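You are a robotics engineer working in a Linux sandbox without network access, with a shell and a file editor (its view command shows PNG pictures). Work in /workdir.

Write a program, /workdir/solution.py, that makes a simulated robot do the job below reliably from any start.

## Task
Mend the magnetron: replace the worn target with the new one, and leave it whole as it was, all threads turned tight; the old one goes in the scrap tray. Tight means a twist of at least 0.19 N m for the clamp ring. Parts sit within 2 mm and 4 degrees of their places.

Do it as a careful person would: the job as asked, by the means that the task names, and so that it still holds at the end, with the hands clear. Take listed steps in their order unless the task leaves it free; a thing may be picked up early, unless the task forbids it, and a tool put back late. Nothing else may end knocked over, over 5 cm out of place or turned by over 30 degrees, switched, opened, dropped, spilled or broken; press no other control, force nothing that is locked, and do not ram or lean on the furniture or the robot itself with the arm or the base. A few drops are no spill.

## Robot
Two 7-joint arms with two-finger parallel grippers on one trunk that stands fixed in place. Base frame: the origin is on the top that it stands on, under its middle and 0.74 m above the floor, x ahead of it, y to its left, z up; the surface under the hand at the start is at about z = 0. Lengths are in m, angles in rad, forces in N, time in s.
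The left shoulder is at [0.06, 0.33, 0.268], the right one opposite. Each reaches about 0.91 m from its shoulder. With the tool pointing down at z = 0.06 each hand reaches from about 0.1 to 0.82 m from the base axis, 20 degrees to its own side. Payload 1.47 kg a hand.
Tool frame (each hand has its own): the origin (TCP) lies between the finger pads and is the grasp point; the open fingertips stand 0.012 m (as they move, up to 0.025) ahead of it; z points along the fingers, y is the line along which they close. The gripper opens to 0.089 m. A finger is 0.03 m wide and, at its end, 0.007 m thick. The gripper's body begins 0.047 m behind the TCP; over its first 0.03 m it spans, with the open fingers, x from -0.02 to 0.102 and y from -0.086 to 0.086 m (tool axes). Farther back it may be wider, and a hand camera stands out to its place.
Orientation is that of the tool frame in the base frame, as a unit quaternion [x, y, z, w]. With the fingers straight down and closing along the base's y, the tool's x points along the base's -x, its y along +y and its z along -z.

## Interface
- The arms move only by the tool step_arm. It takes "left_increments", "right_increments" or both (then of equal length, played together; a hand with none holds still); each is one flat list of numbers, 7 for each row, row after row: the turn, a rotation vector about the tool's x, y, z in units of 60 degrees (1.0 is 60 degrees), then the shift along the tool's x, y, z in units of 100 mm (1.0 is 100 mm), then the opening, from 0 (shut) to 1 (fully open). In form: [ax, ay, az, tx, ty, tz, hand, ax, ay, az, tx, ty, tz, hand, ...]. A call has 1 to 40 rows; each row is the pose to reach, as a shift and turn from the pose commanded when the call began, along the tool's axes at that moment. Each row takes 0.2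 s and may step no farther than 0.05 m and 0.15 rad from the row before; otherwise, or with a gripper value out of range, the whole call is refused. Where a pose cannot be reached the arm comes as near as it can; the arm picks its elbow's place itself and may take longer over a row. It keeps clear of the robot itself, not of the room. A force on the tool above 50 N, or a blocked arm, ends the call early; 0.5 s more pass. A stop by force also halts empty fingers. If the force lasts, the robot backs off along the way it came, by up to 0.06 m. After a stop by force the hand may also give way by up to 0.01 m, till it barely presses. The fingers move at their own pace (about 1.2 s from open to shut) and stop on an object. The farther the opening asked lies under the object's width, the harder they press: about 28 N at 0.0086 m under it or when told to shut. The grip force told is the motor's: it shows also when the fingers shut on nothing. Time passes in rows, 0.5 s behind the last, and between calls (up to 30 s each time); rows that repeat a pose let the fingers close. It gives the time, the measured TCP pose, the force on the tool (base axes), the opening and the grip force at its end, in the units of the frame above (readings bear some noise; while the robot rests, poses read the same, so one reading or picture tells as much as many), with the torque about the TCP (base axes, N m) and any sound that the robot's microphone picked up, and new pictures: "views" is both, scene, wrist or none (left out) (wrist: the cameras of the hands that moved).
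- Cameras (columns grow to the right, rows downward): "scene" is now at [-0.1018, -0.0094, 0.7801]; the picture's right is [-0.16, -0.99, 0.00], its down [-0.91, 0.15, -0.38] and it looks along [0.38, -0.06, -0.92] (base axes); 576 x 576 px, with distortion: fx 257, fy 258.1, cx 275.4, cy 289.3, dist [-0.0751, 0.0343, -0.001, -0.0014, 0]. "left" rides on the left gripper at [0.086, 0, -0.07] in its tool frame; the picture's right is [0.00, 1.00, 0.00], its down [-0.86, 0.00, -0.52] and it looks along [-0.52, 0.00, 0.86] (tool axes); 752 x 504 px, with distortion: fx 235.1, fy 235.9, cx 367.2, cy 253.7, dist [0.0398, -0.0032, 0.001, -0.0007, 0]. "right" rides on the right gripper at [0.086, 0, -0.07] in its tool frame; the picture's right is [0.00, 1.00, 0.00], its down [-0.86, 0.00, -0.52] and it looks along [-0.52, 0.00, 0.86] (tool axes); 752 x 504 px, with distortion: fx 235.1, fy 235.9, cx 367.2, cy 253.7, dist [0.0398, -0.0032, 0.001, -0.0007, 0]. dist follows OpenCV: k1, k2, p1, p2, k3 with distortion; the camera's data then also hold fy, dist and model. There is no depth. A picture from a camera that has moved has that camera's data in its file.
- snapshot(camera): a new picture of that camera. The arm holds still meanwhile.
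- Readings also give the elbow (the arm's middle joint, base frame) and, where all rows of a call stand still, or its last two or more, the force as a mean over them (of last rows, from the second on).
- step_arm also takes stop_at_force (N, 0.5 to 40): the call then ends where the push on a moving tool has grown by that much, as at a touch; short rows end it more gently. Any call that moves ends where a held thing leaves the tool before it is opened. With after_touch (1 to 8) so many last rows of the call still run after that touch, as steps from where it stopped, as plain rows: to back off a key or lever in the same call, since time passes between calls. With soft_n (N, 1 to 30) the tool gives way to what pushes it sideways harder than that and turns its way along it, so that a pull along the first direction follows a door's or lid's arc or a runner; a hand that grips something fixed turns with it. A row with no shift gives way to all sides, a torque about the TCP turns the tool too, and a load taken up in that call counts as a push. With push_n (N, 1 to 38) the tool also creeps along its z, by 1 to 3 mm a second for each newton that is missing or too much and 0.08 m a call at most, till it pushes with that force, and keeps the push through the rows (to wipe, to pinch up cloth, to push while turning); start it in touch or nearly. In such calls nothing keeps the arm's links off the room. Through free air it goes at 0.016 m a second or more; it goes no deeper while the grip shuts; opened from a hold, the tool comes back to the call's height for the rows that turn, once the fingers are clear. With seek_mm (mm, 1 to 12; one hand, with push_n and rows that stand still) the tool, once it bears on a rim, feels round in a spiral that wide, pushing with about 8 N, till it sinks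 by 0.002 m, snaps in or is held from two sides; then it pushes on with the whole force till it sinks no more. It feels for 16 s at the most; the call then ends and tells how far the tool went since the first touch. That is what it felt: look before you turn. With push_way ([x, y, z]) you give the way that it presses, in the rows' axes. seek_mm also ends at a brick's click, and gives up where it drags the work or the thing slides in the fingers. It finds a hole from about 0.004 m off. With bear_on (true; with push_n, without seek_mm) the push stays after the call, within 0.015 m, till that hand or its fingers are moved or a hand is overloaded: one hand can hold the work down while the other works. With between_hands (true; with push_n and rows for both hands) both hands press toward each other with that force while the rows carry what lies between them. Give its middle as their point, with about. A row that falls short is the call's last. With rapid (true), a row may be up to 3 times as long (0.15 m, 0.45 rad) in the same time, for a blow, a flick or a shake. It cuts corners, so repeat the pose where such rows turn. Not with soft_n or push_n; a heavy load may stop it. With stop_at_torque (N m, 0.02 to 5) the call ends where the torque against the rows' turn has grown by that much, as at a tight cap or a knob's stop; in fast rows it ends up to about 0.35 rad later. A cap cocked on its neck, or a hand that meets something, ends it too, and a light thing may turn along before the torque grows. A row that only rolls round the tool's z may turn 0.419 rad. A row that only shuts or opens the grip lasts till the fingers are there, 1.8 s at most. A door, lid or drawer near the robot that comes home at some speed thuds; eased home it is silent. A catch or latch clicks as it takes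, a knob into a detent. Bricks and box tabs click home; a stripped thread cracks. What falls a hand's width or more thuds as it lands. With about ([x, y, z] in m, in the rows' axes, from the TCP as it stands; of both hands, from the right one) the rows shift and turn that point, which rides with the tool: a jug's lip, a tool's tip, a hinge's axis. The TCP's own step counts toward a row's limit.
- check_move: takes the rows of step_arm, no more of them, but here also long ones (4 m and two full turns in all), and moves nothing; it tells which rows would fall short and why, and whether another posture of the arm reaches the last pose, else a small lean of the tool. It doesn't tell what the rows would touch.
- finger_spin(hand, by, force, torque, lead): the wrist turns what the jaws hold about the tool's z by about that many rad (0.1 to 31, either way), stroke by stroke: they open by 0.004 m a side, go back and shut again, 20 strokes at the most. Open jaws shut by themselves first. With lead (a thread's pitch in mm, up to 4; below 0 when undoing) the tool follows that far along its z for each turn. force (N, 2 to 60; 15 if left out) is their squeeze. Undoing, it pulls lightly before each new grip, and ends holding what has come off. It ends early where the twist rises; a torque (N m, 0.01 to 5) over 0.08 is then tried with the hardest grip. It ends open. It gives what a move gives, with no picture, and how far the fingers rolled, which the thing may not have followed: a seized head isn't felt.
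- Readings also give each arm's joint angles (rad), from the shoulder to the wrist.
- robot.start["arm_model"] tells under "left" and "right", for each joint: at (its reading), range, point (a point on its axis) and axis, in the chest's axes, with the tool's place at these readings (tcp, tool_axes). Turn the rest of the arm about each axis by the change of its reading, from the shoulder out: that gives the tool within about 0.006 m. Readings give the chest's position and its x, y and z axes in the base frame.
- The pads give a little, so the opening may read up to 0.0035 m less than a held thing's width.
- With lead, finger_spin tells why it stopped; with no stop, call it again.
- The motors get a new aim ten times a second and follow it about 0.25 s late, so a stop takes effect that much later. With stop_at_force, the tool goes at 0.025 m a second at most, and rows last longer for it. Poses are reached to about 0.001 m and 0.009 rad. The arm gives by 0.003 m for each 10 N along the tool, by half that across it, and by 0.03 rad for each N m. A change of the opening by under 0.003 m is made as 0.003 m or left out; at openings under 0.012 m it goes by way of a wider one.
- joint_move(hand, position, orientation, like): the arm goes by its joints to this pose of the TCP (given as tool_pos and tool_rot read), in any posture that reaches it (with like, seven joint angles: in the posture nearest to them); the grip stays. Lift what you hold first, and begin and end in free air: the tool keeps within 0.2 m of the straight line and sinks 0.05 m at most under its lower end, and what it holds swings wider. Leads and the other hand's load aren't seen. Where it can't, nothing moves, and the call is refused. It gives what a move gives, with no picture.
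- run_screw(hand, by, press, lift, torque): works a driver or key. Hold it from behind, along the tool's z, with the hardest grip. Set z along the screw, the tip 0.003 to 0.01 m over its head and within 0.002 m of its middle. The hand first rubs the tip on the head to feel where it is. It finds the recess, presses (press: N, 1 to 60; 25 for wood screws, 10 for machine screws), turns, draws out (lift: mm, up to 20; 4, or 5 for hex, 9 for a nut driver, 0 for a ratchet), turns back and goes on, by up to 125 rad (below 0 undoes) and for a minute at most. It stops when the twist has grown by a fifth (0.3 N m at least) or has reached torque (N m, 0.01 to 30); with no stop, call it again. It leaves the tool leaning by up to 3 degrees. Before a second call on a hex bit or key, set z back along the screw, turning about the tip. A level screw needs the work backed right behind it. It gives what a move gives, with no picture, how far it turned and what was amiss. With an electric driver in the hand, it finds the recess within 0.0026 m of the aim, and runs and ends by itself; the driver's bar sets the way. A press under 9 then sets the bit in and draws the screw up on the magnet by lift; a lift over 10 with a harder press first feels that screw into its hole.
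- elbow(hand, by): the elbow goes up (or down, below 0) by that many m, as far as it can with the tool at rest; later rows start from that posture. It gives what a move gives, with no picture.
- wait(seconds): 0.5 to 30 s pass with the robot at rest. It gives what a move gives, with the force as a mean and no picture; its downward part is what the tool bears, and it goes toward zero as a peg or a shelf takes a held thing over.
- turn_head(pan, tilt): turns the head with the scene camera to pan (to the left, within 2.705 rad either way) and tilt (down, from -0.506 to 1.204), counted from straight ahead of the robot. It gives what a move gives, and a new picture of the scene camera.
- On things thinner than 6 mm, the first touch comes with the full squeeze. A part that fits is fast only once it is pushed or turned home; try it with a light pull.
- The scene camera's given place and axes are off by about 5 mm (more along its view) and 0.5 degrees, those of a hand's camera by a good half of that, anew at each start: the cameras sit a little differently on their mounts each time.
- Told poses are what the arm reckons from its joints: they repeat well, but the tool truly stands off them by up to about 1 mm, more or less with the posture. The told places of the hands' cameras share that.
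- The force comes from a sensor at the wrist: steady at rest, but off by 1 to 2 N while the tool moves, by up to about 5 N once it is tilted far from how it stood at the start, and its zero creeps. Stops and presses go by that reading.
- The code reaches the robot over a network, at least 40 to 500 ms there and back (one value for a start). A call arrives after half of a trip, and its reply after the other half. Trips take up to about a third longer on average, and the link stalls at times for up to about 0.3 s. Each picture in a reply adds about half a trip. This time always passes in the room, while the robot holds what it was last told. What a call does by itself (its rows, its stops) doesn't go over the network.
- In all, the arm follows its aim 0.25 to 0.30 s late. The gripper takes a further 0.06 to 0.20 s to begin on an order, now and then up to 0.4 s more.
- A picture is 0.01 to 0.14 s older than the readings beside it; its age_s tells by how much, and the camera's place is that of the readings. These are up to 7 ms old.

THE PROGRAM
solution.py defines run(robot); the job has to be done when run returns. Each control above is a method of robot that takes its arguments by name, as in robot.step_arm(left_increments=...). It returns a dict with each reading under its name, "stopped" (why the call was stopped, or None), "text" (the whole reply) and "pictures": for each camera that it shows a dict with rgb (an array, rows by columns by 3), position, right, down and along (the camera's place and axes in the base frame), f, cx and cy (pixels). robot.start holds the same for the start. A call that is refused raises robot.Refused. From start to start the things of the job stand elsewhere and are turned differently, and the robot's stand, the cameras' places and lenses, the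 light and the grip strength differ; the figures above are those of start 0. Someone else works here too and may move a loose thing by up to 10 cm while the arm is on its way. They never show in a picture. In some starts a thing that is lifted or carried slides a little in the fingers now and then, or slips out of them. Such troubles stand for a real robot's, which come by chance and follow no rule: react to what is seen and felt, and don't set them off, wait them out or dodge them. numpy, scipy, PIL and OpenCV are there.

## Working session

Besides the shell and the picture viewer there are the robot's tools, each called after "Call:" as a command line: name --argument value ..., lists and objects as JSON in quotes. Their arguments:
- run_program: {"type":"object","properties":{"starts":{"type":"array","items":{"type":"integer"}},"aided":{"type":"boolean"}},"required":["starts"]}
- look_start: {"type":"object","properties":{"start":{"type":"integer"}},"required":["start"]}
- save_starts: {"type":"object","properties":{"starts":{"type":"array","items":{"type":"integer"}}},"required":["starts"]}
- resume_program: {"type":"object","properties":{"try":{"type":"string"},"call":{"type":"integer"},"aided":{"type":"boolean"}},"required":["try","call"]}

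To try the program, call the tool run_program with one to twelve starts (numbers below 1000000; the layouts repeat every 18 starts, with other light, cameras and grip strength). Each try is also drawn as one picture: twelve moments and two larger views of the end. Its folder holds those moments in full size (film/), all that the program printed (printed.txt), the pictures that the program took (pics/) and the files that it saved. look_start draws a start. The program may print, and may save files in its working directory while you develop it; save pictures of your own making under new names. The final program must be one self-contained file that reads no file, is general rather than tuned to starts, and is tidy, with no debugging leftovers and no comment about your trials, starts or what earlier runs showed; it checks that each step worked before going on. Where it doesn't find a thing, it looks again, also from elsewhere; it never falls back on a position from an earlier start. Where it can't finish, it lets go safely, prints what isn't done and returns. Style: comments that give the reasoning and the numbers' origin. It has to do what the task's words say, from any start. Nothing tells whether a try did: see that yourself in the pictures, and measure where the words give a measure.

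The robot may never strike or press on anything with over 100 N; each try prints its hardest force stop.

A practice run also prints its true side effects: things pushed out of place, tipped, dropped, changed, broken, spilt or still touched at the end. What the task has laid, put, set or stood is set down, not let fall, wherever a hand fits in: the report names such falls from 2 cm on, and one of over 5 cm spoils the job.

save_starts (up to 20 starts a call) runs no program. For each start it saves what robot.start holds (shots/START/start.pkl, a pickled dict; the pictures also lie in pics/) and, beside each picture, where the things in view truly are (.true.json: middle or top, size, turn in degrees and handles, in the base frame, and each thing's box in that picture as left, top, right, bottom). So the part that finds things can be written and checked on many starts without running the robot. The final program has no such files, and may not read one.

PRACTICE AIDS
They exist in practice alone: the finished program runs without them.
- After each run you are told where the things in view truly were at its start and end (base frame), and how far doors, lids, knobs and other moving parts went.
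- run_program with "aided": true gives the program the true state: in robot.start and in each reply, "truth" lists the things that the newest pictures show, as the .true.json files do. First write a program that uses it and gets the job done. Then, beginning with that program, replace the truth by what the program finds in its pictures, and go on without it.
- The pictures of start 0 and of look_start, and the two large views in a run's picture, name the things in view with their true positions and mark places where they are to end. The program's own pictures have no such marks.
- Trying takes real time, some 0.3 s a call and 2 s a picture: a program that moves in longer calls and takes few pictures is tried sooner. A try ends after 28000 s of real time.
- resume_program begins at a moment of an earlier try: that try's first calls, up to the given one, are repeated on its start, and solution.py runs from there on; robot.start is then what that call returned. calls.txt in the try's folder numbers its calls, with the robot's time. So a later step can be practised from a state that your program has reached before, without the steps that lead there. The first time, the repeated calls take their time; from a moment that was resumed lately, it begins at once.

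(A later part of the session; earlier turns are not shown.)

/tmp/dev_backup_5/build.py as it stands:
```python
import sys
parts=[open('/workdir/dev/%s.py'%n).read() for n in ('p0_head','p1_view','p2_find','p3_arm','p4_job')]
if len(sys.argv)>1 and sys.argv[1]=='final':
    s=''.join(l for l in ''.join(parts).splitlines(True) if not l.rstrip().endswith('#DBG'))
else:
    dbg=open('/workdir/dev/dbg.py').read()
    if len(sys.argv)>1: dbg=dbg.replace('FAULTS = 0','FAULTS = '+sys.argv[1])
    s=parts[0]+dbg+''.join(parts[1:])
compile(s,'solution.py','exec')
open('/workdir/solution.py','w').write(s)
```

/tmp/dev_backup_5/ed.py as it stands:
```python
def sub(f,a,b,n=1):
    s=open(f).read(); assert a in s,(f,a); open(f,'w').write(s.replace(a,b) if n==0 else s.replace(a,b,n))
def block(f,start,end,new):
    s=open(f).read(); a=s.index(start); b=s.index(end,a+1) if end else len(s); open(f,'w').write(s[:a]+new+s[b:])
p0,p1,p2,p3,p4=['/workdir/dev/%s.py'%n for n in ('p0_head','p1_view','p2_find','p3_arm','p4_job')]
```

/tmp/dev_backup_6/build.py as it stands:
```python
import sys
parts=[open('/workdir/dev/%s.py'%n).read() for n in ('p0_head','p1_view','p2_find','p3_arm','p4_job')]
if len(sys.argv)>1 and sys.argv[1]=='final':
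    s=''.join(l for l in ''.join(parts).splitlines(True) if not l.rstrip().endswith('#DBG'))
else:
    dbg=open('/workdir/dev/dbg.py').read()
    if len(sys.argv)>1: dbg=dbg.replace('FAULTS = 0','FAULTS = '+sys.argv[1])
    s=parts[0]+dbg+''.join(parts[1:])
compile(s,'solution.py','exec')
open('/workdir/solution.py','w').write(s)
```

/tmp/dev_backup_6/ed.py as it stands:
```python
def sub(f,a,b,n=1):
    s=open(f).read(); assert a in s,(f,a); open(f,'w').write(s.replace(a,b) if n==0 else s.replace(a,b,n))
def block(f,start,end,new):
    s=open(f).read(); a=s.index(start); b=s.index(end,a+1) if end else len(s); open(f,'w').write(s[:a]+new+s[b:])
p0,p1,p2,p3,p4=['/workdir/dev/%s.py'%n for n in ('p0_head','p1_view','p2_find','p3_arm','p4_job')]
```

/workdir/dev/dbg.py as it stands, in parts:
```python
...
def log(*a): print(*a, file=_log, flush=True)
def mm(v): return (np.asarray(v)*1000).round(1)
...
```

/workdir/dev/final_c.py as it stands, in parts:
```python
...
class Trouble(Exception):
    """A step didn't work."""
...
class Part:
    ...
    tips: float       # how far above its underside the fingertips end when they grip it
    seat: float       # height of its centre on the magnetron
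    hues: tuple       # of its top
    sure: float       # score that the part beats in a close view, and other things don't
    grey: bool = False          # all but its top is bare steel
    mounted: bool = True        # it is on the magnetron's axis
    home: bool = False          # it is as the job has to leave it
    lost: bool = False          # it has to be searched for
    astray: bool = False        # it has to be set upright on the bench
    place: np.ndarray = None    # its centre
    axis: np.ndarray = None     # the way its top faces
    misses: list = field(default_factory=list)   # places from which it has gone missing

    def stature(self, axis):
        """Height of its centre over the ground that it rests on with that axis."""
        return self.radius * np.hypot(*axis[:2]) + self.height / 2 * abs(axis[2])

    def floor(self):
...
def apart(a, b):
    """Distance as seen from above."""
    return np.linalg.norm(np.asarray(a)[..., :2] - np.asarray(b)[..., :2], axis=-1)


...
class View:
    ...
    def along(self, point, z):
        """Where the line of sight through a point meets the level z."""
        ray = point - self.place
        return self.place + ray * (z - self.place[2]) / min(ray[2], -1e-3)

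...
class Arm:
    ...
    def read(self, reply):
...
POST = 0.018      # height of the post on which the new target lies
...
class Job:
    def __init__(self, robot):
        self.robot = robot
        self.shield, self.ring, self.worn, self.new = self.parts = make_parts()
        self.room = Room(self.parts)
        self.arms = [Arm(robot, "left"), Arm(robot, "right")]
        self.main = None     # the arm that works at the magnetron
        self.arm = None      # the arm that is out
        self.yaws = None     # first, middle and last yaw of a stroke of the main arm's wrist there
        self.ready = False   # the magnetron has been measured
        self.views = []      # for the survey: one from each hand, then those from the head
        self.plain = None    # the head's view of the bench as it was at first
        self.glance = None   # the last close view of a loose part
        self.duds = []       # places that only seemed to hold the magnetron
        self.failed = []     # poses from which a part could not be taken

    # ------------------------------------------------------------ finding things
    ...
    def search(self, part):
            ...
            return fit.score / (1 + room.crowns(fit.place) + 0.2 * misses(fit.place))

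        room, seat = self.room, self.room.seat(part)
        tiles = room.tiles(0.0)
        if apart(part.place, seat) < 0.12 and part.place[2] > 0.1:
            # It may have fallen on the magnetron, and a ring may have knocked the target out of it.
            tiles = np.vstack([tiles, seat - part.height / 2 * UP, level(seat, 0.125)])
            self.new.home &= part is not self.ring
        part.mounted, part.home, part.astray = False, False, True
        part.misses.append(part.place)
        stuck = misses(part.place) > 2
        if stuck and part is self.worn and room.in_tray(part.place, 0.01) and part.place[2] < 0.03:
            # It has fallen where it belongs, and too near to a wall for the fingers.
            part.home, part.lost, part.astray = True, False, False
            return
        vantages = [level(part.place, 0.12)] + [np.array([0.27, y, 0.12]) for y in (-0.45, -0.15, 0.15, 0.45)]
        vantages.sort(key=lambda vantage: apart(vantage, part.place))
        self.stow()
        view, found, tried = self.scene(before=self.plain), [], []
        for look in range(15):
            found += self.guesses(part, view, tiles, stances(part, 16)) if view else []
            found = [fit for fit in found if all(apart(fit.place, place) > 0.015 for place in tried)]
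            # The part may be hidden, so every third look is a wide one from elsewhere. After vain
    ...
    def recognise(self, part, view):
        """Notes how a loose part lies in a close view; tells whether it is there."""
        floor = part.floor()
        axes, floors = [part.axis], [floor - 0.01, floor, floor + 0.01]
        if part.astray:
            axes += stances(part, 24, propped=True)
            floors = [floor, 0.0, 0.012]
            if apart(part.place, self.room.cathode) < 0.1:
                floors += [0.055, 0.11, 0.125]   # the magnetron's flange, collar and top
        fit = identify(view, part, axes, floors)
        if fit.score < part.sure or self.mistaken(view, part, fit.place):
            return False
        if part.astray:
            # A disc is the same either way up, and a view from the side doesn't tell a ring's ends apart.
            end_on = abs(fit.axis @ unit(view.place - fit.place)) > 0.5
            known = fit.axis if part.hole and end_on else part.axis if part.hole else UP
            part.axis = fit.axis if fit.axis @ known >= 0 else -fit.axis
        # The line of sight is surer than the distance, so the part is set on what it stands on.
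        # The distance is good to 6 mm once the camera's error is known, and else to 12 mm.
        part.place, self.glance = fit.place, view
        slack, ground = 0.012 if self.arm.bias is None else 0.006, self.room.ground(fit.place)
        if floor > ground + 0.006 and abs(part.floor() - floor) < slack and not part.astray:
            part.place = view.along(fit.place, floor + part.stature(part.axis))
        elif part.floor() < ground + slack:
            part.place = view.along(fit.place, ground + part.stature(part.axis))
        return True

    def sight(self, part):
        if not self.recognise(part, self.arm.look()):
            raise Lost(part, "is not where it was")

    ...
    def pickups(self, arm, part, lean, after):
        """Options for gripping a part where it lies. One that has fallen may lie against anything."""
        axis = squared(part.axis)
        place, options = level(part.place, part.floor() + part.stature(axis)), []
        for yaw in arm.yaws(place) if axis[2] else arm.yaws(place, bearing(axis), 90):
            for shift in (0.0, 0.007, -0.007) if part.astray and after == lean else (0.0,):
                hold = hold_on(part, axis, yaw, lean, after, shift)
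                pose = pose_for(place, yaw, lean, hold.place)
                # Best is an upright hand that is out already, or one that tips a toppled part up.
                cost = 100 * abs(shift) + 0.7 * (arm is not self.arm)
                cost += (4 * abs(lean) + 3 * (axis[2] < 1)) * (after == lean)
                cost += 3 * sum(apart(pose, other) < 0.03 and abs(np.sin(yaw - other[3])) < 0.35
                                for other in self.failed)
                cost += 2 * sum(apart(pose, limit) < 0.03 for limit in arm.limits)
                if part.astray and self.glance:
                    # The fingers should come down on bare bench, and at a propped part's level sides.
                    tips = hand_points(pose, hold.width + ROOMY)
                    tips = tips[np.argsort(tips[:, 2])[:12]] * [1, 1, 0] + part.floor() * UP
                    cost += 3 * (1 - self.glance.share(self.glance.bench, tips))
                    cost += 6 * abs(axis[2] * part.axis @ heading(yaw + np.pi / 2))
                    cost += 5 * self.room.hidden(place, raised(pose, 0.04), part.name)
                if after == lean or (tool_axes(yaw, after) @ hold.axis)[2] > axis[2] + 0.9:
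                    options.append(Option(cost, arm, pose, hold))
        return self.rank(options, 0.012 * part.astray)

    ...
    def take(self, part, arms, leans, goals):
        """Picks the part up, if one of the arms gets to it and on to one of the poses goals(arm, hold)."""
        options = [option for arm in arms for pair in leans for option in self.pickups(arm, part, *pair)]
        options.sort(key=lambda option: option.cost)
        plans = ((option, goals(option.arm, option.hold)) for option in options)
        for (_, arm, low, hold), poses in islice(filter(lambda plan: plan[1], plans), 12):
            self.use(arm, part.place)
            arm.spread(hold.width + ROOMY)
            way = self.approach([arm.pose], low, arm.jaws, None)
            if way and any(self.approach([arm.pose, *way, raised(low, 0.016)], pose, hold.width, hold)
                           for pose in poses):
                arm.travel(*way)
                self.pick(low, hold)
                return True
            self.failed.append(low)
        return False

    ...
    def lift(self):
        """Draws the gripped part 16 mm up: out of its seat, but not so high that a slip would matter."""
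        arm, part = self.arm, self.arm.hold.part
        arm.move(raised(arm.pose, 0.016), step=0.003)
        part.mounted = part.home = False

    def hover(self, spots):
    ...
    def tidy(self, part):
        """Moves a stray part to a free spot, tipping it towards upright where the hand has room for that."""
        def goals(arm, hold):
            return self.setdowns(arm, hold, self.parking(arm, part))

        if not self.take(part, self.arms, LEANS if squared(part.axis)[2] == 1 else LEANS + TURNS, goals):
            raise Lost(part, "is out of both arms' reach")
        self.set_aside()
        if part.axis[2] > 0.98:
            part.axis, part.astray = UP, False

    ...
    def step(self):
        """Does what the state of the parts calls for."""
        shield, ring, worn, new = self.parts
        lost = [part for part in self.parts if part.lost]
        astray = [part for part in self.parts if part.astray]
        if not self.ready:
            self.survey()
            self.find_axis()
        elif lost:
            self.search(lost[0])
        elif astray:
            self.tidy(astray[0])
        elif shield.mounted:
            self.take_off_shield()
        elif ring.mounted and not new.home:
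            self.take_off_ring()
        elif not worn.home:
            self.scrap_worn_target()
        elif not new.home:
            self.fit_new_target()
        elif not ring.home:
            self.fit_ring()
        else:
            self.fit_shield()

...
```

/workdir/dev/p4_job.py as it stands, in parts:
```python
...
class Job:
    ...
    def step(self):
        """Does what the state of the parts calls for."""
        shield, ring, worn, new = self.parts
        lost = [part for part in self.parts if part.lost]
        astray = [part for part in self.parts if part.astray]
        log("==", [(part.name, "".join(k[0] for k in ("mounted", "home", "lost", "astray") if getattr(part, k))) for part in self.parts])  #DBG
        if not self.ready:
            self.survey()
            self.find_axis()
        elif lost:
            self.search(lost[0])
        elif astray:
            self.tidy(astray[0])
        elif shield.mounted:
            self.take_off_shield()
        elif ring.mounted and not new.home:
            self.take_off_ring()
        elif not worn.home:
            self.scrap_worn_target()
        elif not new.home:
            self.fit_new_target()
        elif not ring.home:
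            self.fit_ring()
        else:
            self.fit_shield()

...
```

```bash
cd /workdir; python3 - <<'E'
exec(open('dev/ed.py').read())
sub(p0,'''    astray: bool = False        # it has to be set upright on the bench
''','''    astray: bool = False        # it may lie any way, and has to be set upright on the bench
    remote: bool = False        # it has to be brought to where the arms have more room
''')
sub(p4,'''        self.failed = []     # poses from which a part could not be taken
''','''        self.failed = []     # (arms, pose) where those arms can't take a part from that pose
''')
block(p4,'''        # The line of sight is surer than the distance''','''    def sight(self''','''        self.glance = view
        self.locate(part, fit.place, floor)
        return True

    def locate(self, part, seen, floor):
        """Sets a part on what it stands on, as the line of sight is surer than the distance.

        The distance is good to 6 mm once the camera's error is known, and else to 12 mm.
        """
        arm, room, part.place = self.arm, self.room, seen
        slack, ground = 0.012 if arm.bias is None else 0.006, room.ground(seen)
        # A disc this near to the rest's middle can only be on top of its post.
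        perched = not part.hole and apart(seen, room.rest) < part.radius
        floor = POST if perched else ground if part.astray else floor
        if floor > ground + 0.006 and abs(part.floor() - floor) < slack:
            part.place = self.glance.along(seen, floor + part.stature(part.axis))
        elif part.floor() < ground + slack:
            part.place = self.glance.along(seen, ground + part.stature(part.axis))
        # The other arm's camera gets its error from the first part that it sees in a known place.
        if arm.bias is None and not part.astray:
            arm.bias = (seen - part.place) @ arm.tool.axes
            log("bias of helper", mm(arm.bias))  #DBG

''')
sub(p4,'''                cost += 3 * sum(apart(pose, other) < 0.03 and abs(np.sin(yaw - other[3])) < 0.35
                                for other in self.failed)
''','''                cost += 3 * sum(apart(pose, other) < 0.03 and abs(np.sin(yaw - other[3])) < 0.35
                                for arms, other in self.failed if arm in arms)
''')
sub(p4,'''            self.failed.append(low)
        return False''','''            self.failed.append(([arm], low))
        return False''')
sub(p4,'''        self.failed.append(low)
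        for slack''','''        self.failed.append((self.arms, low))
        for slack''')
sub(p4,'''        part.astray = True
        raise Trouble("the %s is out of reach"''','''        part.remote = True
        raise Trouble("the %s is out of reach"''')
sub(p4,'''"""Moves a stray part to a free spot, tipping it towards upright where the hand has room for that."""''','''"""Moves a part to a free spot, tipping it towards upright where the hand has room for that."""''')
sub(p4,'''        part.mounted = part.home = False
''','''        part.mounted = part.home = part.remote = False
''')
sub(p4,'''        part.mounted, part.home, part.astray = False, False, True
''','''        part.mounted, part.home, part.remote, part.astray = False, False, False, True
''')
sub(p4,'''        astray = [part for part in self.parts if part.astray]
''','''        misplaced = [part for part in self.parts if part.astray or part.remote]
''')
sub(p4,'''        elif astray:
            self.tidy(astray[0])''','''        elif misplaced:
            self.tidy(misplaced[0])''')
sub(p4,'("mounted", "home", "lost", "astray")','("mounted", "home", "lost", "astray", "remote")')
E
python3 dev/build.py final && python3 dev/lint.py; diff dev/final_c.py solution.py; grep -n "POST" solution.py
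```

```text
undefined []
unused []
self? []
long []
62c62,63
<     astray: bool = False        # it has to be set upright on the bench
---
>     astray: bool = False        # it may lie any way, and has to be set upright on the bench
>     remote: bool = False        # it has to be brought to where the arms have more room
844c845
<         self.failed = []     # poses from which a part could not be taken
---
>         self.failed = []     # (arms, pose) where those arms can't take a part from that pose
966c967
<         part.mounted, part.home, part.astray = False, False, True
---
>         part.mounted, part.home, part.remote, part.astray = False, False, False, True
1017,1024c1018,1019
<         # The line of sight is surer than the distance, so the part is set on what it stands on.
<         # The distance is good to 6 mm once the camera's error is known, and else to 12 mm.
<         part.place, self.glance = fit.place, view
<         slack, ground = 0.012 if self.arm.bias is None else 0.006, self.room.ground(fit.place)
<         if floor > ground + 0.006 and abs(part.floor() - floor) < slack and not part.astray:
<             part.place = view.along(fit.place, floor + part.stature(part.axis))
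<         elif part.floor() < ground + slack:
<             part.place = view.along(fit.place, ground + part.stature(part.axis))
---
>         self.glance = view
>         self.locate(part, fit.place, floor)
1026a1022,1039
>     def locate(self, part, seen, floor):
>         """Sets a part on what it stands on, as the line of sight is surer than the distance.
> 
>         The distance is good to 6 mm once the camera's error is known, and else to 12 mm.
>         """
>         arm, room, part.place = self.arm, self.room, seen
>         slack, ground = 0.012 if arm.bias is None else 0.006, room.ground(seen)
>         # A disc this near to the rest's middle can only be on top of its post.
>         perched = not part.hole and apart(seen, room.rest) < part.radius
>         floor = POST if perched else ground if part.astray else floor
>         if floor > ground + 0.006 and abs(part.floor() - floor) < slack:
>             part.place = self.glance.along(seen, floor + part.stature(part.axis))
>         elif part.floor() < ground + slack:
>             part.place = self.glance.along(seen, ground + part.stature(part.axis))
>         # The other arm's camera gets its error from the first part that it sees in a known place.
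>         if arm.bias is None and not part.astray:
>             arm.bias = (seen - part.place) @ arm.tool.axes
> 
1123c1136
<                                 for other in self.failed)
---
>                                 for arms, other in self.failed if arm in arms)
1166c1179
<             self.failed.append(low)
---
>             self.failed.append(([arm], low))
1174c1187
<         part.astray = True
---
>         part.remote = True
1180c1193
<         self.failed.append(low)
---
>         self.failed.append((self.arms, low))
1205c1218
<         part.mounted = part.home = False
---
>         part.mounted = part.home = part.remote = False
1245c1258
<         """Moves a stray part to a free spot, tipping it towards upright where the hand has room for that."""
---
>         """Moves a part to a free spot, tipping it towards upright where the hand has room for that."""
1520c1533
<         astray = [part for part in self.parts if part.astray]
---
>         misplaced = [part for part in self.parts if part.astray or part.remote]
1526,1527c1539,1540
<         elif astray:
<             self.tidy(astray[0])
---
>         elif misplaced:
>             self.tidy(misplaced[0])
810:POST = 0.018      # height of the post on which the new target lies
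879:        self.room.rest = self.find(self.new, POST)
1031:        floor = POST if perched else ground if part.astray else floor
```

Call:
run_program --starts '[4004,4008,2008,3016,5006,5012,5014,5016,5024,5030,5032,5034]' --aided true

```text
start 4004: the program ran to its end; ended at 793 s after 416 calls; force stops 0; side effects: none; picture: runs/038_start4004/film.png
truly, at the start (base frame, m): new target middle [0.236, -0.433, 0.023], turned -70.0 degrees; clamp ring middle [0.15, -0.2, 0.121], turned -90.0 degrees; ground shield middle [0.15, -0.2, 0.11], turned -90.0 degrees; worn target middle [0.15, -0.2, 0.123], turned -90.0 degrees; scrap top [0.19, 0.04, 0.004], turned -90.0 degrees; target rest middle [0.234, -0.434, 0.009], turned -70.0 degrees; leaflet middle [0.467, -0.304, 0.133], turned -98.0 degrees; scrap tray middle [0.19, 0.04, 0.011], turned -90.0 degrees
truly, at the end (base frame, m): new target middle [0.15, -0.2, 0.123], turned 79.0 degrees; clamp ring middle [0.15, -0.2, 0.121], turned 32.0 degrees; ground shield middle [0.15, -0.2, 0.11], turned -91.0 degrees; worn target middle [0.195, 0.047, 0.009], turned -45.0 degrees; scrap top [0.19, 0.04, 0.004], turned -90.0 degrees; swab tub middle [0.548, 0.338, 0.069], turned -93.0 degrees
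Trouble: the new target is out of reach.
Trouble: the clamp ring is not where it was.
The clamp ring takes a twist of 0.29 N m.
The shield is home, within 0.1 mm of its old height.

start 4008: the program ran to its end; ended at 964 s after 459 calls; force stops 0; side effects: none; picture: runs/038_start4008/film.png
truly, at the start (base frame, m): new target middle [0.273, -0.355, 0.023], turned -93.0 degrees; clamp ring middle [0.15, -0.2, 0.121], turned -90.0 degrees; ground shield middle [0.15, -0.2, 0.11], turned -90.0 degrees; worn target middle [0.15, -0.2, 0.123], turned -90.0 degrees; scrap top [0.19, 0.04, 0.004], turned -90.0 degrees; leaflet middle [0.467, -0.257, 0.133], turned -100.0 degrees; target rest middle [0.27, -0.355, 0.009], turned -93.0 degrees; scrap tray middle [0.19, 0.04, 0.011], turned -90.0 degrees
truly, at the end (base frame, m): new target middle [0.15, -0.2, 0.123], turned 28.0 degrees; clamp ring middle [0.15, -0.2, 0.121], turned -133.0 degrees; ground shield middle [0.15, -0.2, 0.11], turned -91.0 degrees; worn target middle [0.193, 0.039, 0.009], turned 1.0 degrees; scrap top [0.19, 0.04, 0.004], turned -90.0 degrees; swab tub middle [0.548, 0.338, 0.069], turned -93.0 degrees
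Trouble: the worn target slipped out of the fingers.
Trouble: the worn target slipped out of the fingers.
Trouble: the new target is out of reach.
The clamp ring takes a twist of 0.32 N m.
The shield is home, within 0.0 mm of its old height.

start 2008: the program ran to its end; ended at 713 s after 378 calls; force stops 0; side effects: none; picture: runs/038_start2008/film.png
truly, at the start (base frame, m): new target middle [0.097, -0.216, 0.023], turned -122.0 degrees; clamp ring middle [0.15, 0.0, 0.121], turned -90.0 degrees; ground shield middle [0.15, 0.0, 0.11], turned -90.0 degrees; worn target middle [0.15, 0.0, 0.123], turned -90.0 degrees; scrap top [0.19, 0.24, 0.004], turned -90.0 degrees; leaflet middle [0.492, -0.119, 0.133], turned -91.0 degrees; scrap tray middle [0.19, 0.24, 0.011], turned -90.0 degrees; vacuum fitting middle [0.552, 0.444, 0.02], turned -93.0 degrees; target rest middle [0.094, -0.214, 0.009], turned -122.0 degrees; swab tub middle [0.548, 0.538, 0.069], turned -93.0 degrees
truly, at the end (base frame, m): new target middle [0.15, 0.0, 0.123], turned -133.0 degrees; clamp ring middle [0.15, 0.0, 0.121], turned -125.0 degrees; ground shield middle [0.15, 0.0, 0.11], turned -90.0 degrees; worn target middle [0.189, 0.24, 0.009], turned -135.0 degrees; scrap top [0.19, 0.24, 0.004], turned -90.0 degrees
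Trouble: the new target is out of reach.
The clamp ring takes a twist of 0.30 N m.
The shield is home, within 0.0 mm of its old height.

start 3016: the program ran to its end; ended at 782 s after 460 calls; force stops 0; side effects: none; picture: runs/038_start3016/film.png
truly, at the start (base frame, m): new target middle [0.097, -0.215, 0.023], turned -122.0 degrees; clamp ring middle [0.15, 0.0, 0.121], turned -90.0 degrees; ground shield middle [0.15, 0.0, 0.11], turned -90.0 degrees; worn target middle [0.15, 0.0, 0.123], turned -90.0 degrees; scrap top [0.19, 0.24, 0.004], turned -90.0 degrees; leaflet middle [0.492, -0.118, 0.133], turned -91.0 degrees; scrap tray middle [0.19, 0.24, 0.011], turned -90.0 degrees
truly, at the end (base frame, m): new target middle [0.15, 0.0, 0.123], turned -116.0 degrees; clamp ring middle [0.15, 0.0, 0.121], turned -127.0 degrees; ground shield middle [0.15, 0.0, 0.11], turned -90.0 degrees; worn target middle [0.201, 0.221, 0.009], turned -78.0 degrees; scrap top [0.19, 0.24, 0.004], turned -90.0 degrees
Trouble: the worn target slipped out of the fingers.
Trouble: the new target is out of reach.
The clamp ring takes a twist of 0.34 N m.
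The shield is home, within 0.2 mm of its old height.

start 5006: the program ran to its end; ended at 712 s after 372 calls; force stops 0; side effects: none; picture: runs/038_start5006/film.png
truly, at the start (base frame, m): new target middle [0.219, -0.363, 0.023], turned -56.0 degrees; clamp ring middle [0.15, -0.2, 0.121], turned -90.0 degrees; ground shield middle [0.15, -0.2, 0.11], turned -90.0 degrees; worn target middle [0.15, -0.2, 0.123], turned -90.0 degrees; scrap top [0.19, 0.04, 0.004], turned -90.0 degrees; leaflet middle [0.476, -0.313, 0.133], turned -98.0 degrees; target rest middle [0.216, -0.365, 0.009], turned -56.0 degrees; scrap tray middle [0.19, 0.04, 0.011], turned -90.0 degrees
truly, at the end (base frame, m): new target middle [0.15, -0.2, 0.123], turned 66.0 degrees; clamp ring middle [0.15, -0.2, 0.121], turned -138.0 degrees; ground shield middle [0.15, -0.2, 0.11], turned -93.0 degrees; worn target middle [0.202, 0.036, 0.009], turned -45.0 degrees; scrap top [0.19, 0.04, 0.004], turned -90.0 degrees; swab tub middle [0.548, 0.338, 0.069], turned -93.0 degrees
Trouble: the new target is out of reach.
The clamp ring takes a twist of 0.35 N m.
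The shield is home, within 0.0 mm of its old height.

start 5012: the program ran to its end; ended at 760 s after 391 calls; force stops 0; side effects: none; picture: runs/038_start5012/film.png
truly, at the start (base frame, m): new target middle [0.236, -0.433, 0.023], turned -70.0 degrees; clamp ring middle [0.15, -0.2, 0.121], turned -90.0 degrees; ground shield middle [0.15, -0.2, 0.11], turned -90.0 degrees; worn target middle [0.15, -0.2, 0.123], turned -90.0 degrees; scrap top [0.19, 0.04, 0.004], turned -90.0 degrees; leaflet middle [0.467, -0.305, 0.133], turned -98.0 degrees; target rest middle [0.233, -0.434, 0.009], turned -70.0 degrees; vacuum fitting middle [0.552, 0.244, 0.02], turned -93.0 degrees; scrap tray middle [0.19, 0.04, 0.011], turned -90.0 degrees; swab tub middle [0.548, 0.338, 0.069], turned -93.0 degrees
truly, at the end (base frame, m): new target middle [0.15, -0.2, 0.123], turned 94.0 degrees; clamp ring middle [0.15, -0.2, 0.121], turned -121.0 degrees; ground shield middle [0.15, -0.2, 0.11], turned -95.0 degrees; worn target middle [0.194, 0.04, 0.009], turned -45.0 degrees; scrap top [0.19, 0.04, 0.004], turned -90.0 degrees; swab tub middle [0.548, 0.338, 0.069], turned -93.0 degrees
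Trouble: the new target is out of reach.
The clamp ring takes a twist of 0.32 N m.
The shield is home, within 0.0 mm of its old height.

start 5014: the program ran to its end; ended at 936 s after 421 calls; force stops 0; side effects: none; picture: runs/038_start5014/film.png
truly, at the start (base frame, m): new target middle [0.097, -0.216, 0.023], turned -122.0 degrees; clamp ring middle [0.15, 0.0, 0.121], turned -90.0 degrees; ground shield middle [0.15, 0.0, 0.11], turned -90.0 degrees; worn target middle [0.15, 0.0, 0.123], turned -90.0 degrees; scrap top [0.19, 0.24, 0.004], turned -90.0 degrees; leaflet middle [0.492, -0.119, 0.133], turned -91.0 degrees; scrap tray middle [0.19, 0.24, 0.011], turned -90.0 degrees; vacuum fitting middle [0.552, 0.444, 0.02], turned -93.0 degrees; swab tub middle [0.548, 0.538, 0.069], turned -93.0 degrees
truly, at the end (base frame, m): new target middle [0.15, 0.0, 0.123], turned 159.0 degrees; clamp ring middle [0.15, 0.0, 0.121], turned -119.0 degrees; ground shield middle [0.15, 0.0, 0.11], turned -91.0 degrees; worn target middle [0.186, 0.249, 0.009], turned -135.0 degrees; scrap top [0.19, 0.24, 0.004], turned -90.0 degrees; leaflet middle [0.492, -0.119, 0.133], turned -91.0 degrees
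Trouble: the new target is out of reach.
Trouble: the new target slipped out of the fingers.
The clamp ring takes a twist of 0.32 N m.
The shield is home, within 0.1 mm of its old height.

start 5016: the program ran to its end; ended at 787 s after 367 calls; force stops 0; side effects: none; picture: runs/038_start5016/film.png
truly, at the start (base frame, m): new target middle [0.273, -0.355, 0.023], turned -93.0 degrees; clamp ring middle [0.15, -0.2, 0.121], turned -90.0 degrees; ground shield middle [0.15, -0.2, 0.11], turned -90.0 degrees; worn target middle [0.15, -0.2, 0.123], turned -90.0 degrees; scrap top [0.19, 0.04, 0.004], turned -90.0 degrees; leaflet middle [0.467, -0.257, 0.133], turned -100.0 degrees; target rest middle [0.27, -0.355, 0.009], turned -93.0 degrees; scrap tray middle [0.19, 0.04, 0.011], turned -90.0 degrees
truly, at the end (base frame, m): new target middle [0.15, -0.2, 0.123], turned 131.0 degrees; clamp ring middle [0.15, -0.2, 0.121], turned -123.0 degrees; ground shield middle [0.15, -0.2, 0.11], turned -91.0 degrees; worn target middle [0.182, 0.039, 0.009], turned -45.0 degrees; scrap top [0.19, 0.04, 0.004], turned -90.0 degrees; swab tub middle [0.548, 0.338, 0.069], turned -93.0 degrees
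Trouble: the new target is out of reach.
The clamp ring takes a twist of 0.31 N m.
The shield is home, within 0.1 mm of its old height.

start 5024: the program ran to its end; ended at 1092 s after 550 calls; force stops 0; side effects: none; picture: runs/038_start5024/film.png
truly, at the start (base frame, m): new target middle [0.219, -0.363, 0.023], turned -56.0 degrees; clamp ring middle [0.15, -0.2, 0.121], turned -90.0 degrees; ground shield middle [0.15, -0.2, 0.11], turned -90.0 degrees; worn target middle [0.15, -0.2, 0.123], turned -90.0 degrees; scrap top [0.19, 0.04, 0.004], turned -90.0 degrees; leaflet middle [0.476, -0.313, 0.133], turned -98.0 degrees; target rest middle [0.216, -0.365, 0.009], turned -56.0 degrees; scrap tray middle [0.19, 0.04, 0.011], turned -90.0 degrees
truly, at the end (base frame, m): new target middle [0.15, -0.2, 0.123], turned 67.0 degrees; clamp ring middle [0.15, -0.2, 0.121], turned -156.0 degrees; ground shield middle [0.15, -0.2, 0.11], turned -95.0 degrees; worn target middle [0.194, 0.039, 0.009], turned -45.0 degrees; scrap top [0.19, 0.04, 0.004], turned -90.0 degrees; swab tub middle [0.548, 0.338, 0.069], turned -93.0 degrees
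Trouble: the clamp ring slipped out of the fingers.
Trouble: the new target is out of reach.
Trouble: the new target slipped out of the fingers.
Trouble: the new target slipped out of the fingers.
The clamp ring takes a twist of 0.30 N m.
The shield is home, within 0.1 mm of its old height.

start 5030: the program ran to its end; ended at 781 s after 403 calls; force stops 0; side effects: none; picture: runs/038_start5030/film.png
truly, at the start (base frame, m): new target middle [0.236, -0.433, 0.023], turned -70.0 degrees; clamp ring middle [0.15, -0.2, 0.121], turned -90.0 degrees; ground shield middle [0.15, -0.2, 0.11], turned -90.0 degrees; worn target middle [0.15, -0.2, 0.123], turned -90.0 degrees; scrap top [0.19, 0.04, 0.004], turned -90.0 degrees; leaflet middle [0.467, -0.304, 0.133], turned -98.0 degrees; scrap tray middle [0.19, 0.04, 0.011], turned -90.0 degrees; target rest middle [0.234, -0.434, 0.009], turned -70.0 degrees
truly, at the end (base frame, m): new target middle [0.15, -0.2, 0.123], turned 113.0 degrees; clamp ring middle [0.15, -0.2, 0.121], turned -127.0 degrees; ground shield middle [0.15, -0.2, 0.11], turned -72.0 degrees; worn target middle [0.19, 0.04, 0.009], turned -45.0 degrees; scrap top [0.19, 0.04, 0.004], turned -90.0 degrees; swab tub middle [0.548, 0.338, 0.069], turned -93.0 degrees
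Trouble: the shield slipped out of the fingers.
Trouble: the new target is out of reach.
The clamp ring takes a twist of 0.29 N m.
The shield is home, within 0.2 mm of its old height.

start 5032: the program ran to its end; ended at 801 s after 401 calls; force stops 0; side effects: none; picture: runs/038_start5032/film.png
truly, at the start (base frame, m): new target middle [0.097, -0.215, 0.023], turned -122.0 degrees; clamp ring middle [0.15, 0.0, 0.121], turned -90.0 degrees; ground shield middle [0.15, 0.0, 0.11], turned -90.0 degrees; worn target middle [0.15, 0.0, 0.123], turned -90.0 degrees; scrap top [0.19, 0.24, 0.004], turned -90.0 degrees; leaflet middle [0.492, -0.118, 0.133], turned -91.0 degrees; target rest middle [0.094, -0.214, 0.009], turned -122.0 degrees; scrap tray middle [0.19, 0.24, 0.011], turned -90.0 degrees
truly, at the end (base frame, m): new target middle [0.15, 0.0, 0.123], turned -115.0 degrees; clamp ring middle [0.15, 0.0, 0.121], turned -141.0 degrees; ground shield middle [0.15, 0.0, 0.11], turned -91.0 degrees; worn target middle [0.197, 0.214, 0.009], turned -75.0 degrees; scrap top [0.19, 0.238, 0.004], turned -90.0 degrees
Trouble: the new target is out of reach.
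The clamp ring takes a twist of 0.32 N m.
The shield is home, within 0.1 mm of its old height.

start 5034: the program ran to its end; ended at 944 s after 484 calls; force stops 0; side effects: none; picture: runs/038_start5034/film.png
truly, at the start (base frame, m): new target middle [0.273, -0.355, 0.023], turned -93.0 degrees; clamp ring middle [0.15, -0.2, 0.121], turned -90.0 degrees; ground shield middle [0.15, -0.2, 0.11], turned -90.0 degrees; worn target middle [0.15, -0.2, 0.123], turned -90.0 degrees; scrap top [0.19, 0.04, 0.004], turned -90.0 degrees; leaflet middle [0.467, -0.257, 0.133], turned -100.0 degrees; target rest middle [0.27, -0.355, 0.009], turned -93.0 degrees; scrap tray middle [0.19, 0.04, 0.011], turned -90.0 degrees; vacuum fitting middle [0.552, 0.244, 0.02], turned -93.0 degrees
truly, at the end (base frame, m): new target middle [0.15, -0.2, 0.123], turned 77.0 degrees; clamp ring middle [0.15, -0.2, 0.121], turned -113.0 degrees; ground shield middle [0.15, -0.2, 0.11], turned -95.0 degrees; worn target middle [0.19, 0.04, 0.009], turned -14.0 degrees; scrap top [0.19, 0.04, 0.004], turned -90.0 degrees; swab tub middle [0.548, 0.338, 0.069], turned -93.0 degrees
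Trouble: the worn target slipped out of the fingers.
Trouble: the new target is out of reach.
Trouble: the new target slipped out of the fingers.
The clamp ring takes a twist of 0.33 N m.
The shield is home, within 0.1 mm of its old height.
```

Call:
run_program --starts '[6001,6002,6003,6004,6005,6006,6007,6008,6009,6010,6011,6012]'

```text
start 6001: the program ran to its end; ended at 755 s after 343 calls; force stops 0; side effects: none; picture: runs/039_start6001/film.png
truly, at the start (base frame, m): new target middle [0.2, 0.036, 0.023], turned -78.0 degrees; clamp ring middle [0.15, 0.2, 0.121], turned -90.0 degrees; ground shield middle [0.15, 0.2, 0.11], turned -90.0 degrees; worn target middle [0.15, 0.2, 0.123], turned -90.0 degrees; scrap top [0.19, 0.44, 0.004], turned -90.0 degrees; leaflet middle [0.439, 0.278, 0.133], turned -100.0 degrees; target rest middle [0.198, 0.035, 0.009], turned -78.0 degrees; scrap tray middle [0.19, 0.44, 0.011], turned -90.0 degrees
truly, at the end (base frame, m): new target middle [0.15, 0.2, 0.123], turned -152.0 degrees; clamp ring middle [0.15, 0.2, 0.121], turned -117.0 degrees; ground shield middle [0.15, 0.2, 0.11], turned -87.0 degrees; worn target middle [0.202, 0.46, 0.009], turned -31.0 degrees; scrap top [0.19, 0.44, 0.004], turned -90.0 degrees
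The clamp ring takes a twist of 0.30 N m.
The shield is home, within 0.2 mm of its old height.

start 6002: the program ran to its end; ended at 864 s after 372 calls; force stops 0; side effects: none; picture: runs/039_start6002/film.png
truly, at the start (base frame, m): new target middle [0.236, -0.433, 0.023], turned -70.0 degrees; clamp ring middle [0.15, -0.2, 0.121], turned -90.0 degrees; ground shield middle [0.15, -0.2, 0.11], turned -90.0 degrees; worn target middle [0.15, -0.2, 0.123], turned -90.0 degrees; scrap top [0.19, 0.04, 0.004], turned -90.0 degrees; leaflet middle [0.467, -0.304, 0.133], turned -98.0 degrees; target rest middle [0.234, -0.434, 0.009], turned -70.0 degrees; scrap tray middle [0.19, 0.04, 0.011], turned -90.0 degrees
truly, at the end (base frame, m): new target middle [0.15, -0.2, 0.123], turned 81.0 degrees; clamp ring middle [0.15, -0.2, 0.121], turned -123.0 degrees; ground shield middle [0.15, -0.2, 0.11], turned -91.0 degrees; worn target middle [0.194, 0.043, 0.009], turned -45.0 degrees; scrap top [0.19, 0.04, 0.004], turned -90.0 degrees; swab tub middle [0.548, 0.338, 0.069], turned -93.0 degrees
Trouble: the new target is out of reach.
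The clamp ring takes a twist of 0.30 N m.
The shield is home, within 0.1 mm of its old height.

start 6003: the program ran to its end; ended at 705 s after 341 calls; force stops 0; side effects: none; picture: runs/039_start6003/film.png
truly, at the start (base frame, m): new target middle [0.184, 0.054, 0.023], turned -75.0 degrees; clamp ring middle [0.15, 0.2, 0.121], turned -90.0 degrees; ground shield middle [0.15, 0.2, 0.11], turned -90.0 degrees; worn target middle [0.15, 0.2, 0.123], turned -90.0 degrees; scrap top [0.19, 0.44, 0.004], turned -90.0 degrees; leaflet middle [0.406, 0.26, 0.133], turned -101.0 degrees; target rest middle [0.181, 0.053, 0.009], turned -75.0 degrees; scrap tray middle [0.19, 0.44, 0.011], turned -90.0 degrees; vacuum fitting middle [0.552, 0.644, 0.02], turned -93.0 degrees; swab tub middle [0.548, 0.738, 0.069], turned -93.0 degrees
truly, at the end (base frame, m): new target middle [0.15, 0.2, 0.123], turned -149.0 degrees; clamp ring middle [0.15, 0.2, 0.121], turned -130.0 degrees; ground shield middle [0.15, 0.2, 0.11], turned -90.0 degrees; worn target middle [0.202, 0.456, 0.009], turned -30.0 degrees; scrap top [0.19, 0.44, 0.004], turned -90.0 degrees
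The clamp ring takes a twist of 0.34 N m.
The shield is home, within 0.1 mm of its old height.

start 6004: the program ran to its end; ended at 733 s after 393 calls; force stops 0; side effects: none; picture: runs/039_start6004/film.png
truly, at the start (base frame, m): new target middle [0.097, -0.215, 0.023], turned -122.0 degrees; clamp ring middle [0.15, 0.0, 0.121], turned -90.0 degrees; ground shield middle [0.15, 0.0, 0.11], turned -90.0 degrees; worn target middle [0.15, 0.0, 0.123], turned -90.0 degrees; scrap top [0.19, 0.24, 0.004], turned -90.0 degrees; leaflet middle [0.492, -0.118, 0.133], turned -91.0 degrees; scrap tray middle [0.19, 0.24, 0.011], turned -90.0 degrees; target rest middle [0.094, -0.214, 0.009], turned -122.0 degrees
truly, at the end (base frame, m): new target middle [0.15, 0.0, 0.123], turned 174.0 degrees; clamp ring middle [0.15, 0.0, 0.121], turned -119.0 degrees; ground shield middle [0.15, 0.0, 0.11], turned -91.0 degrees; worn target middle [0.182, 0.249, 0.009], turned -135.0 degrees; scrap top [0.19, 0.24, 0.004], turned -90.0 degrees; leaflet middle [0.492, -0.118, 0.133], turned -91.0 degrees
Trouble: the new target is out of reach.
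The clamp ring takes a twist of 0.31 N m.
The shield is home, within 0.1 mm of its old height.

start 6005: the program ran to its end; ended at 780 s after 340 calls; force stops 0; side effects: none; picture: runs/039_start6005/film.png
truly, at the start (base frame, m): new target middle [0.155, -0.049, 0.023], turned -65.0 degrees; clamp ring middle [0.15, 0.2, 0.121], turned -90.0 degrees; ground shield middle [0.15, 0.2, 0.11], turned -90.0 degrees; worn target middle [0.15, 0.2, 0.123], turned -90.0 degrees; scrap top [0.19, 0.44, 0.004], turned -90.0 degrees; leaflet middle [0.419, 0.253, 0.133], turned -96.0 degrees; scrap tray middle [0.19, 0.44, 0.011], turned -90.0 degrees; swab tub middle [0.548, 0.738, 0.069], turned -93.0 degrees; vacuum fitting middle [0.552, 0.644, 0.02], turned -93.0 degrees; target rest middle [0.153, -0.05, 0.009], turned -65.0 degrees
truly, at the end (base frame, m): new target middle [0.15, 0.2, 0.123], turned -141.0 degrees; clamp ring middle [0.15, 0.2, 0.121], turned -114.0 degrees; ground shield middle [0.15, 0.2, 0.11], turned -90.0 degrees; worn target middle [0.198, 0.46, 0.009], turned -30.0 degrees; scrap top [0.19, 0.44, 0.004], turned -90.0 degrees
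The clamp ring takes a twist of 0.31 N m.
The shield is home, within 0.1 mm of its old height.

start 6006: the program ran to its end; ended at 727 s after 413 calls; force stops 0; side effects: none; picture: runs/039_start6006/film.png
truly, at the start (base frame, m): new target middle [0.273, -0.355, 0.023], turned -93.0 degrees; clamp ring middle [0.15, -0.2, 0.121], turned -90.0 degrees; ground shield middle [0.15, -0.2, 0.11], turned -90.0 degrees; worn target middle [0.15, -0.2, 0.123], turned -90.0 degrees; scrap top [0.19, 0.04, 0.004], turned -90.0 degrees; leaflet middle [0.467, -0.257, 0.133], turned -100.0 degrees; scrap tray middle [0.19, 0.04, 0.011], turned -90.0 degrees; target rest middle [0.27, -0.355, 0.009], turned -93.0 degrees
truly, at the end (base frame, m): new target middle [0.322, -0.22, 0.005], turned 42.0 degrees; clamp ring middle [0.36, 0.08, 0.009], turned 180.0 degrees; ground shield middle [0.301, -0.1, 0.025], turned -150.0 degrees; worn target middle [0.19, 0.044, 0.009], turned -45.0 degrees; scrap top [0.19, 0.04, 0.004], turned -90.0 degrees; swab tub middle [0.548, 0.338, 0.069], turned -93.0 degrees
Trouble: the new target is out of reach.
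Trouble: the left arm finds no way to the magnetron.
Trouble: the left arm finds no way to the magnetron.
Trouble: the left arm finds no way to the magnetron.
Trouble: the left arm finds no way to the magnetron.
Trouble: the left arm finds no way to the magnetron.
Trouble: the left arm finds no way to the magnetron.
Trouble: the left arm finds no way to the magnetron.
Trouble: the left arm finds no way to the magnetron.
Stopped: the left arm finds no way to the magnetron. Not done: fitting the new target, tightening the clamp ring on it, pressing the shield home.

start 6007: the program ran to its end; ended at 745 s after 341 calls; force stops 0; side effects: none; picture: runs/039_start6007/film.png
truly, at the start (base frame, m): new target middle [0.16, 0.031, 0.023], turned -62.0 degrees; clamp ring middle [0.15, 0.2, 0.121], turned -90.0 degrees; ground shield middle [0.15, 0.2, 0.11], turned -90.0 degrees; worn target middle [0.15, 0.2, 0.123], turned -90.0 degrees; scrap top [0.19, 0.44, 0.004], turned -90.0 degrees; leaflet middle [0.463, 0.3, 0.133], turned -95.0 degrees; scrap tray middle [0.19, 0.44, 0.011], turned -90.0 degrees; vacuum fitting middle [0.552, 0.644, 0.02], turned -93.0 degrees; target rest middle [0.158, 0.03, 0.009], turned -62.0 degrees; swab tub middle [0.548, 0.738, 0.069], turned -93.0 degrees
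truly, at the end (base frame, m): new target middle [0.15, 0.2, 0.123], turned -136.0 degrees; clamp ring middle [0.15, 0.2, 0.121], turned -127.0 degrees; ground shield middle [0.15, 0.2, 0.11], turned -86.0 degrees; worn target middle [0.198, 0.467, 0.009], turned -32.0 degrees; scrap top [0.189, 0.443, 0.004], turned -90.0 degrees
The clamp ring takes a twist of 0.30 N m.
The shield is home, within 0.1 mm of its old height.

start 6008: the program ran to its end; ended at 857 s after 390 calls; force stops 0; side effects: none; picture: runs/039_start6008/film.png
truly, at the start (base frame, m): new target middle [0.158, -0.039, 0.023], turned -62.0 degrees; ground shield middle [0.15, 0.2, 0.11], turned -90.0 degrees; worn target middle [0.15, 0.2, 0.123], turned -90.0 degrees; leaflet middle [0.466, 0.252, 0.133], turned -100.0 degrees; vacuum fitting middle [0.552, 0.644, 0.02], turned -93.0 degrees; target rest middle [0.155, -0.041, 0.009], turned -62.0 degrees; swab tub middle [0.548, 0.738, 0.069], turned -93.0 degrees; scrap tray middle [0.19, 0.44, 0.011], turned -90.0 degrees
truly, at the end (base frame, m): new target middle [0.15, 0.2, 0.123], turned -136.0 degrees; clamp ring middle [0.15, 0.2, 0.121], turned -113.0 degrees; ground shield middle [0.15, 0.2, 0.11], turned -89.0 degrees; worn target middle [0.199, 0.46, 0.009], turned -31.0 degrees; scrap top [0.19, 0.44, 0.004], turned -90.0 degrees
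The clamp ring takes a twist of 0.29 N m.
Trouble: the shield is not where it was.
The shield is home, within 0.2 mm of its old height.

start 6009: the program ran to its end; ended at 707 s after 343 calls; force stops 0; side effects: none; picture: runs/039_start6009/film.png
truly, at the start (base frame, m): new target middle [0.227, 0.002, 0.023], turned -95.0 degrees; clamp ring middle [0.15, 0.2, 0.121], turned -90.0 degrees; ground shield middle [0.15, 0.2, 0.11], turned -90.0 degrees; worn target middle [0.15, 0.2, 0.123], turned -90.0 degrees; scrap top [0.19, 0.44, 0.004], turned -90.0 degrees; leaflet middle [0.418, 0.315, 0.133], turned -106.0 degrees; scrap tray middle [0.19, 0.44, 0.011], turned -90.0 degrees; vacuum fitting middle [0.552, 0.644, 0.02], turned -93.0 degrees; swab tub middle [0.548, 0.738, 0.069], turned -93.0 degrees; target rest middle [0.224, 0.002, 0.009], turned -95.0 degrees
truly, at the end (base frame, m): new target middle [0.15, 0.2, 0.123], turned -171.0 degrees; clamp ring middle [0.15, 0.2, 0.121], turned -125.0 degrees; ground shield middle [0.15, 0.2, 0.11], turned -91.0 degrees; worn target middle [0.194, 0.465, 0.009], turned -30.0 degrees; scrap top [0.19, 0.442, 0.004], turned -90.0 degrees
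The clamp ring takes a twist of 0.29 N m.
The shield is home, within 0.1 mm of its old height.

start 6010: the program ran to its end; ended at 791 s after 377 calls; force stops 0; side effects: none; picture: runs/039_start6010/film.png
truly, at the start (base frame, m): new target middle [0.242, -0.345, 0.023], turned -112.0 degrees; clamp ring middle [0.15, -0.1, 0.121], turned -90.0 degrees; ground shield middle [0.15, -0.1, 0.11], turned -90.0 degrees; worn target middle [0.15, -0.1, 0.123], turned -90.0 degrees; scrap top [0.19, 0.14, 0.004], turned -90.0 degrees; leaflet middle [0.487, -0.231, 0.133], turned -94.0 degrees; target rest middle [0.239, -0.344, 0.009], turned -112.0 degrees
truly, at the end (base frame, m): new target middle [0.15, -0.1, 0.123], turned -35.0 degrees; clamp ring middle [0.15, -0.1, 0.121], turned -133.0 degrees; ground shield middle [0.15, -0.1, 0.11], turned -91.0 degrees; worn target middle [0.191, 0.143, 0.009], turned -45.0 degrees; scrap top [0.19, 0.14, 0.004], turned -90.0 degrees; swab tub middle [0.548, 0.438, 0.069], turned -93.0 degrees
The clamp ring takes a twist of 0.30 N m.
Trouble: the shield is not where it was.
The shield is home, within 0.1 mm of its old height.

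start 6011: the program ran to its end; ended at 678 s after 342 calls; force stops 0; side effects: none; picture: runs/039_start6011/film.png
truly, at the start (base frame, m): new target middle [0.138, -0.027, 0.023], turned -127.0 degrees; clamp ring middle [0.15, 0.2, 0.121], turned -90.0 degrees; ground shield middle [0.15, 0.2, 0.11], turned -90.0 degrees; worn target middle [0.15, 0.2, 0.123], turned -90.0 degrees; scrap top [0.19, 0.44, 0.004], turned -90.0 degrees; leaflet middle [0.447, 0.226, 0.133], turned -81.0 degrees; scrap tray middle [0.19, 0.44, 0.011], turned -90.0 degrees; target rest middle [0.136, -0.025, 0.009], turned -127.0 degrees
truly, at the end (base frame, m): new target middle [0.15, 0.2, 0.123], turned 159.0 degrees; clamp ring middle [0.15, 0.2, 0.121], turned -113.0 degrees; ground shield middle [0.15, 0.2, 0.11], turned -88.0 degrees; worn target middle [0.194, 0.449, 0.009], turned -60.0 degrees; scrap top [0.19, 0.44, 0.004], turned -90.0 degrees
The clamp ring takes a twist of 0.31 N m.
The shield is home, within 0.1 mm of its old height.

start 6012: the program ran to its end; ended at 641 s after 326 calls; force stops 0; side effects: none; picture: runs/039_start6012/film.png
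truly, at the start (base frame, m): new target middle [0.273, -0.216, 0.023], turned -113.0 degrees; clamp ring middle [0.15, -0.1, 0.121], turned -90.0 degrees; ground shield middle [0.15, -0.1, 0.11], turned -90.0 degrees; worn target middle [0.15, -0.1, 0.123], turned -90.0 degrees; scrap top [0.19, 0.14, 0.004], turned -90.0 degrees; leaflet middle [0.487, -0.003, 0.133], turned -85.0 degrees; target rest middle [0.27, -0.215, 0.009], turned -113.0 degrees; scrap tray middle [0.19, 0.14, 0.011], turned -90.0 degrees
truly, at the end (base frame, m): new target middle [0.15, -0.1, 0.123], turned -38.0 degrees; clamp ring middle [0.15, -0.1, 0.121], turned -136.0 degrees; ground shield middle [0.15, -0.1, 0.11], turned -95.0 degrees; worn target middle [0.194, 0.14, 0.009], turned -45.0 degrees; scrap top [0.19, 0.14, 0.004], turned -90.0 degrees; swab tub middle [0.548, 0.438, 0.069], turned -93.0 degrees
The clamp ring takes a twist of 0.32 N m.
The shield is home, within 0.2 mm of its old height.
```

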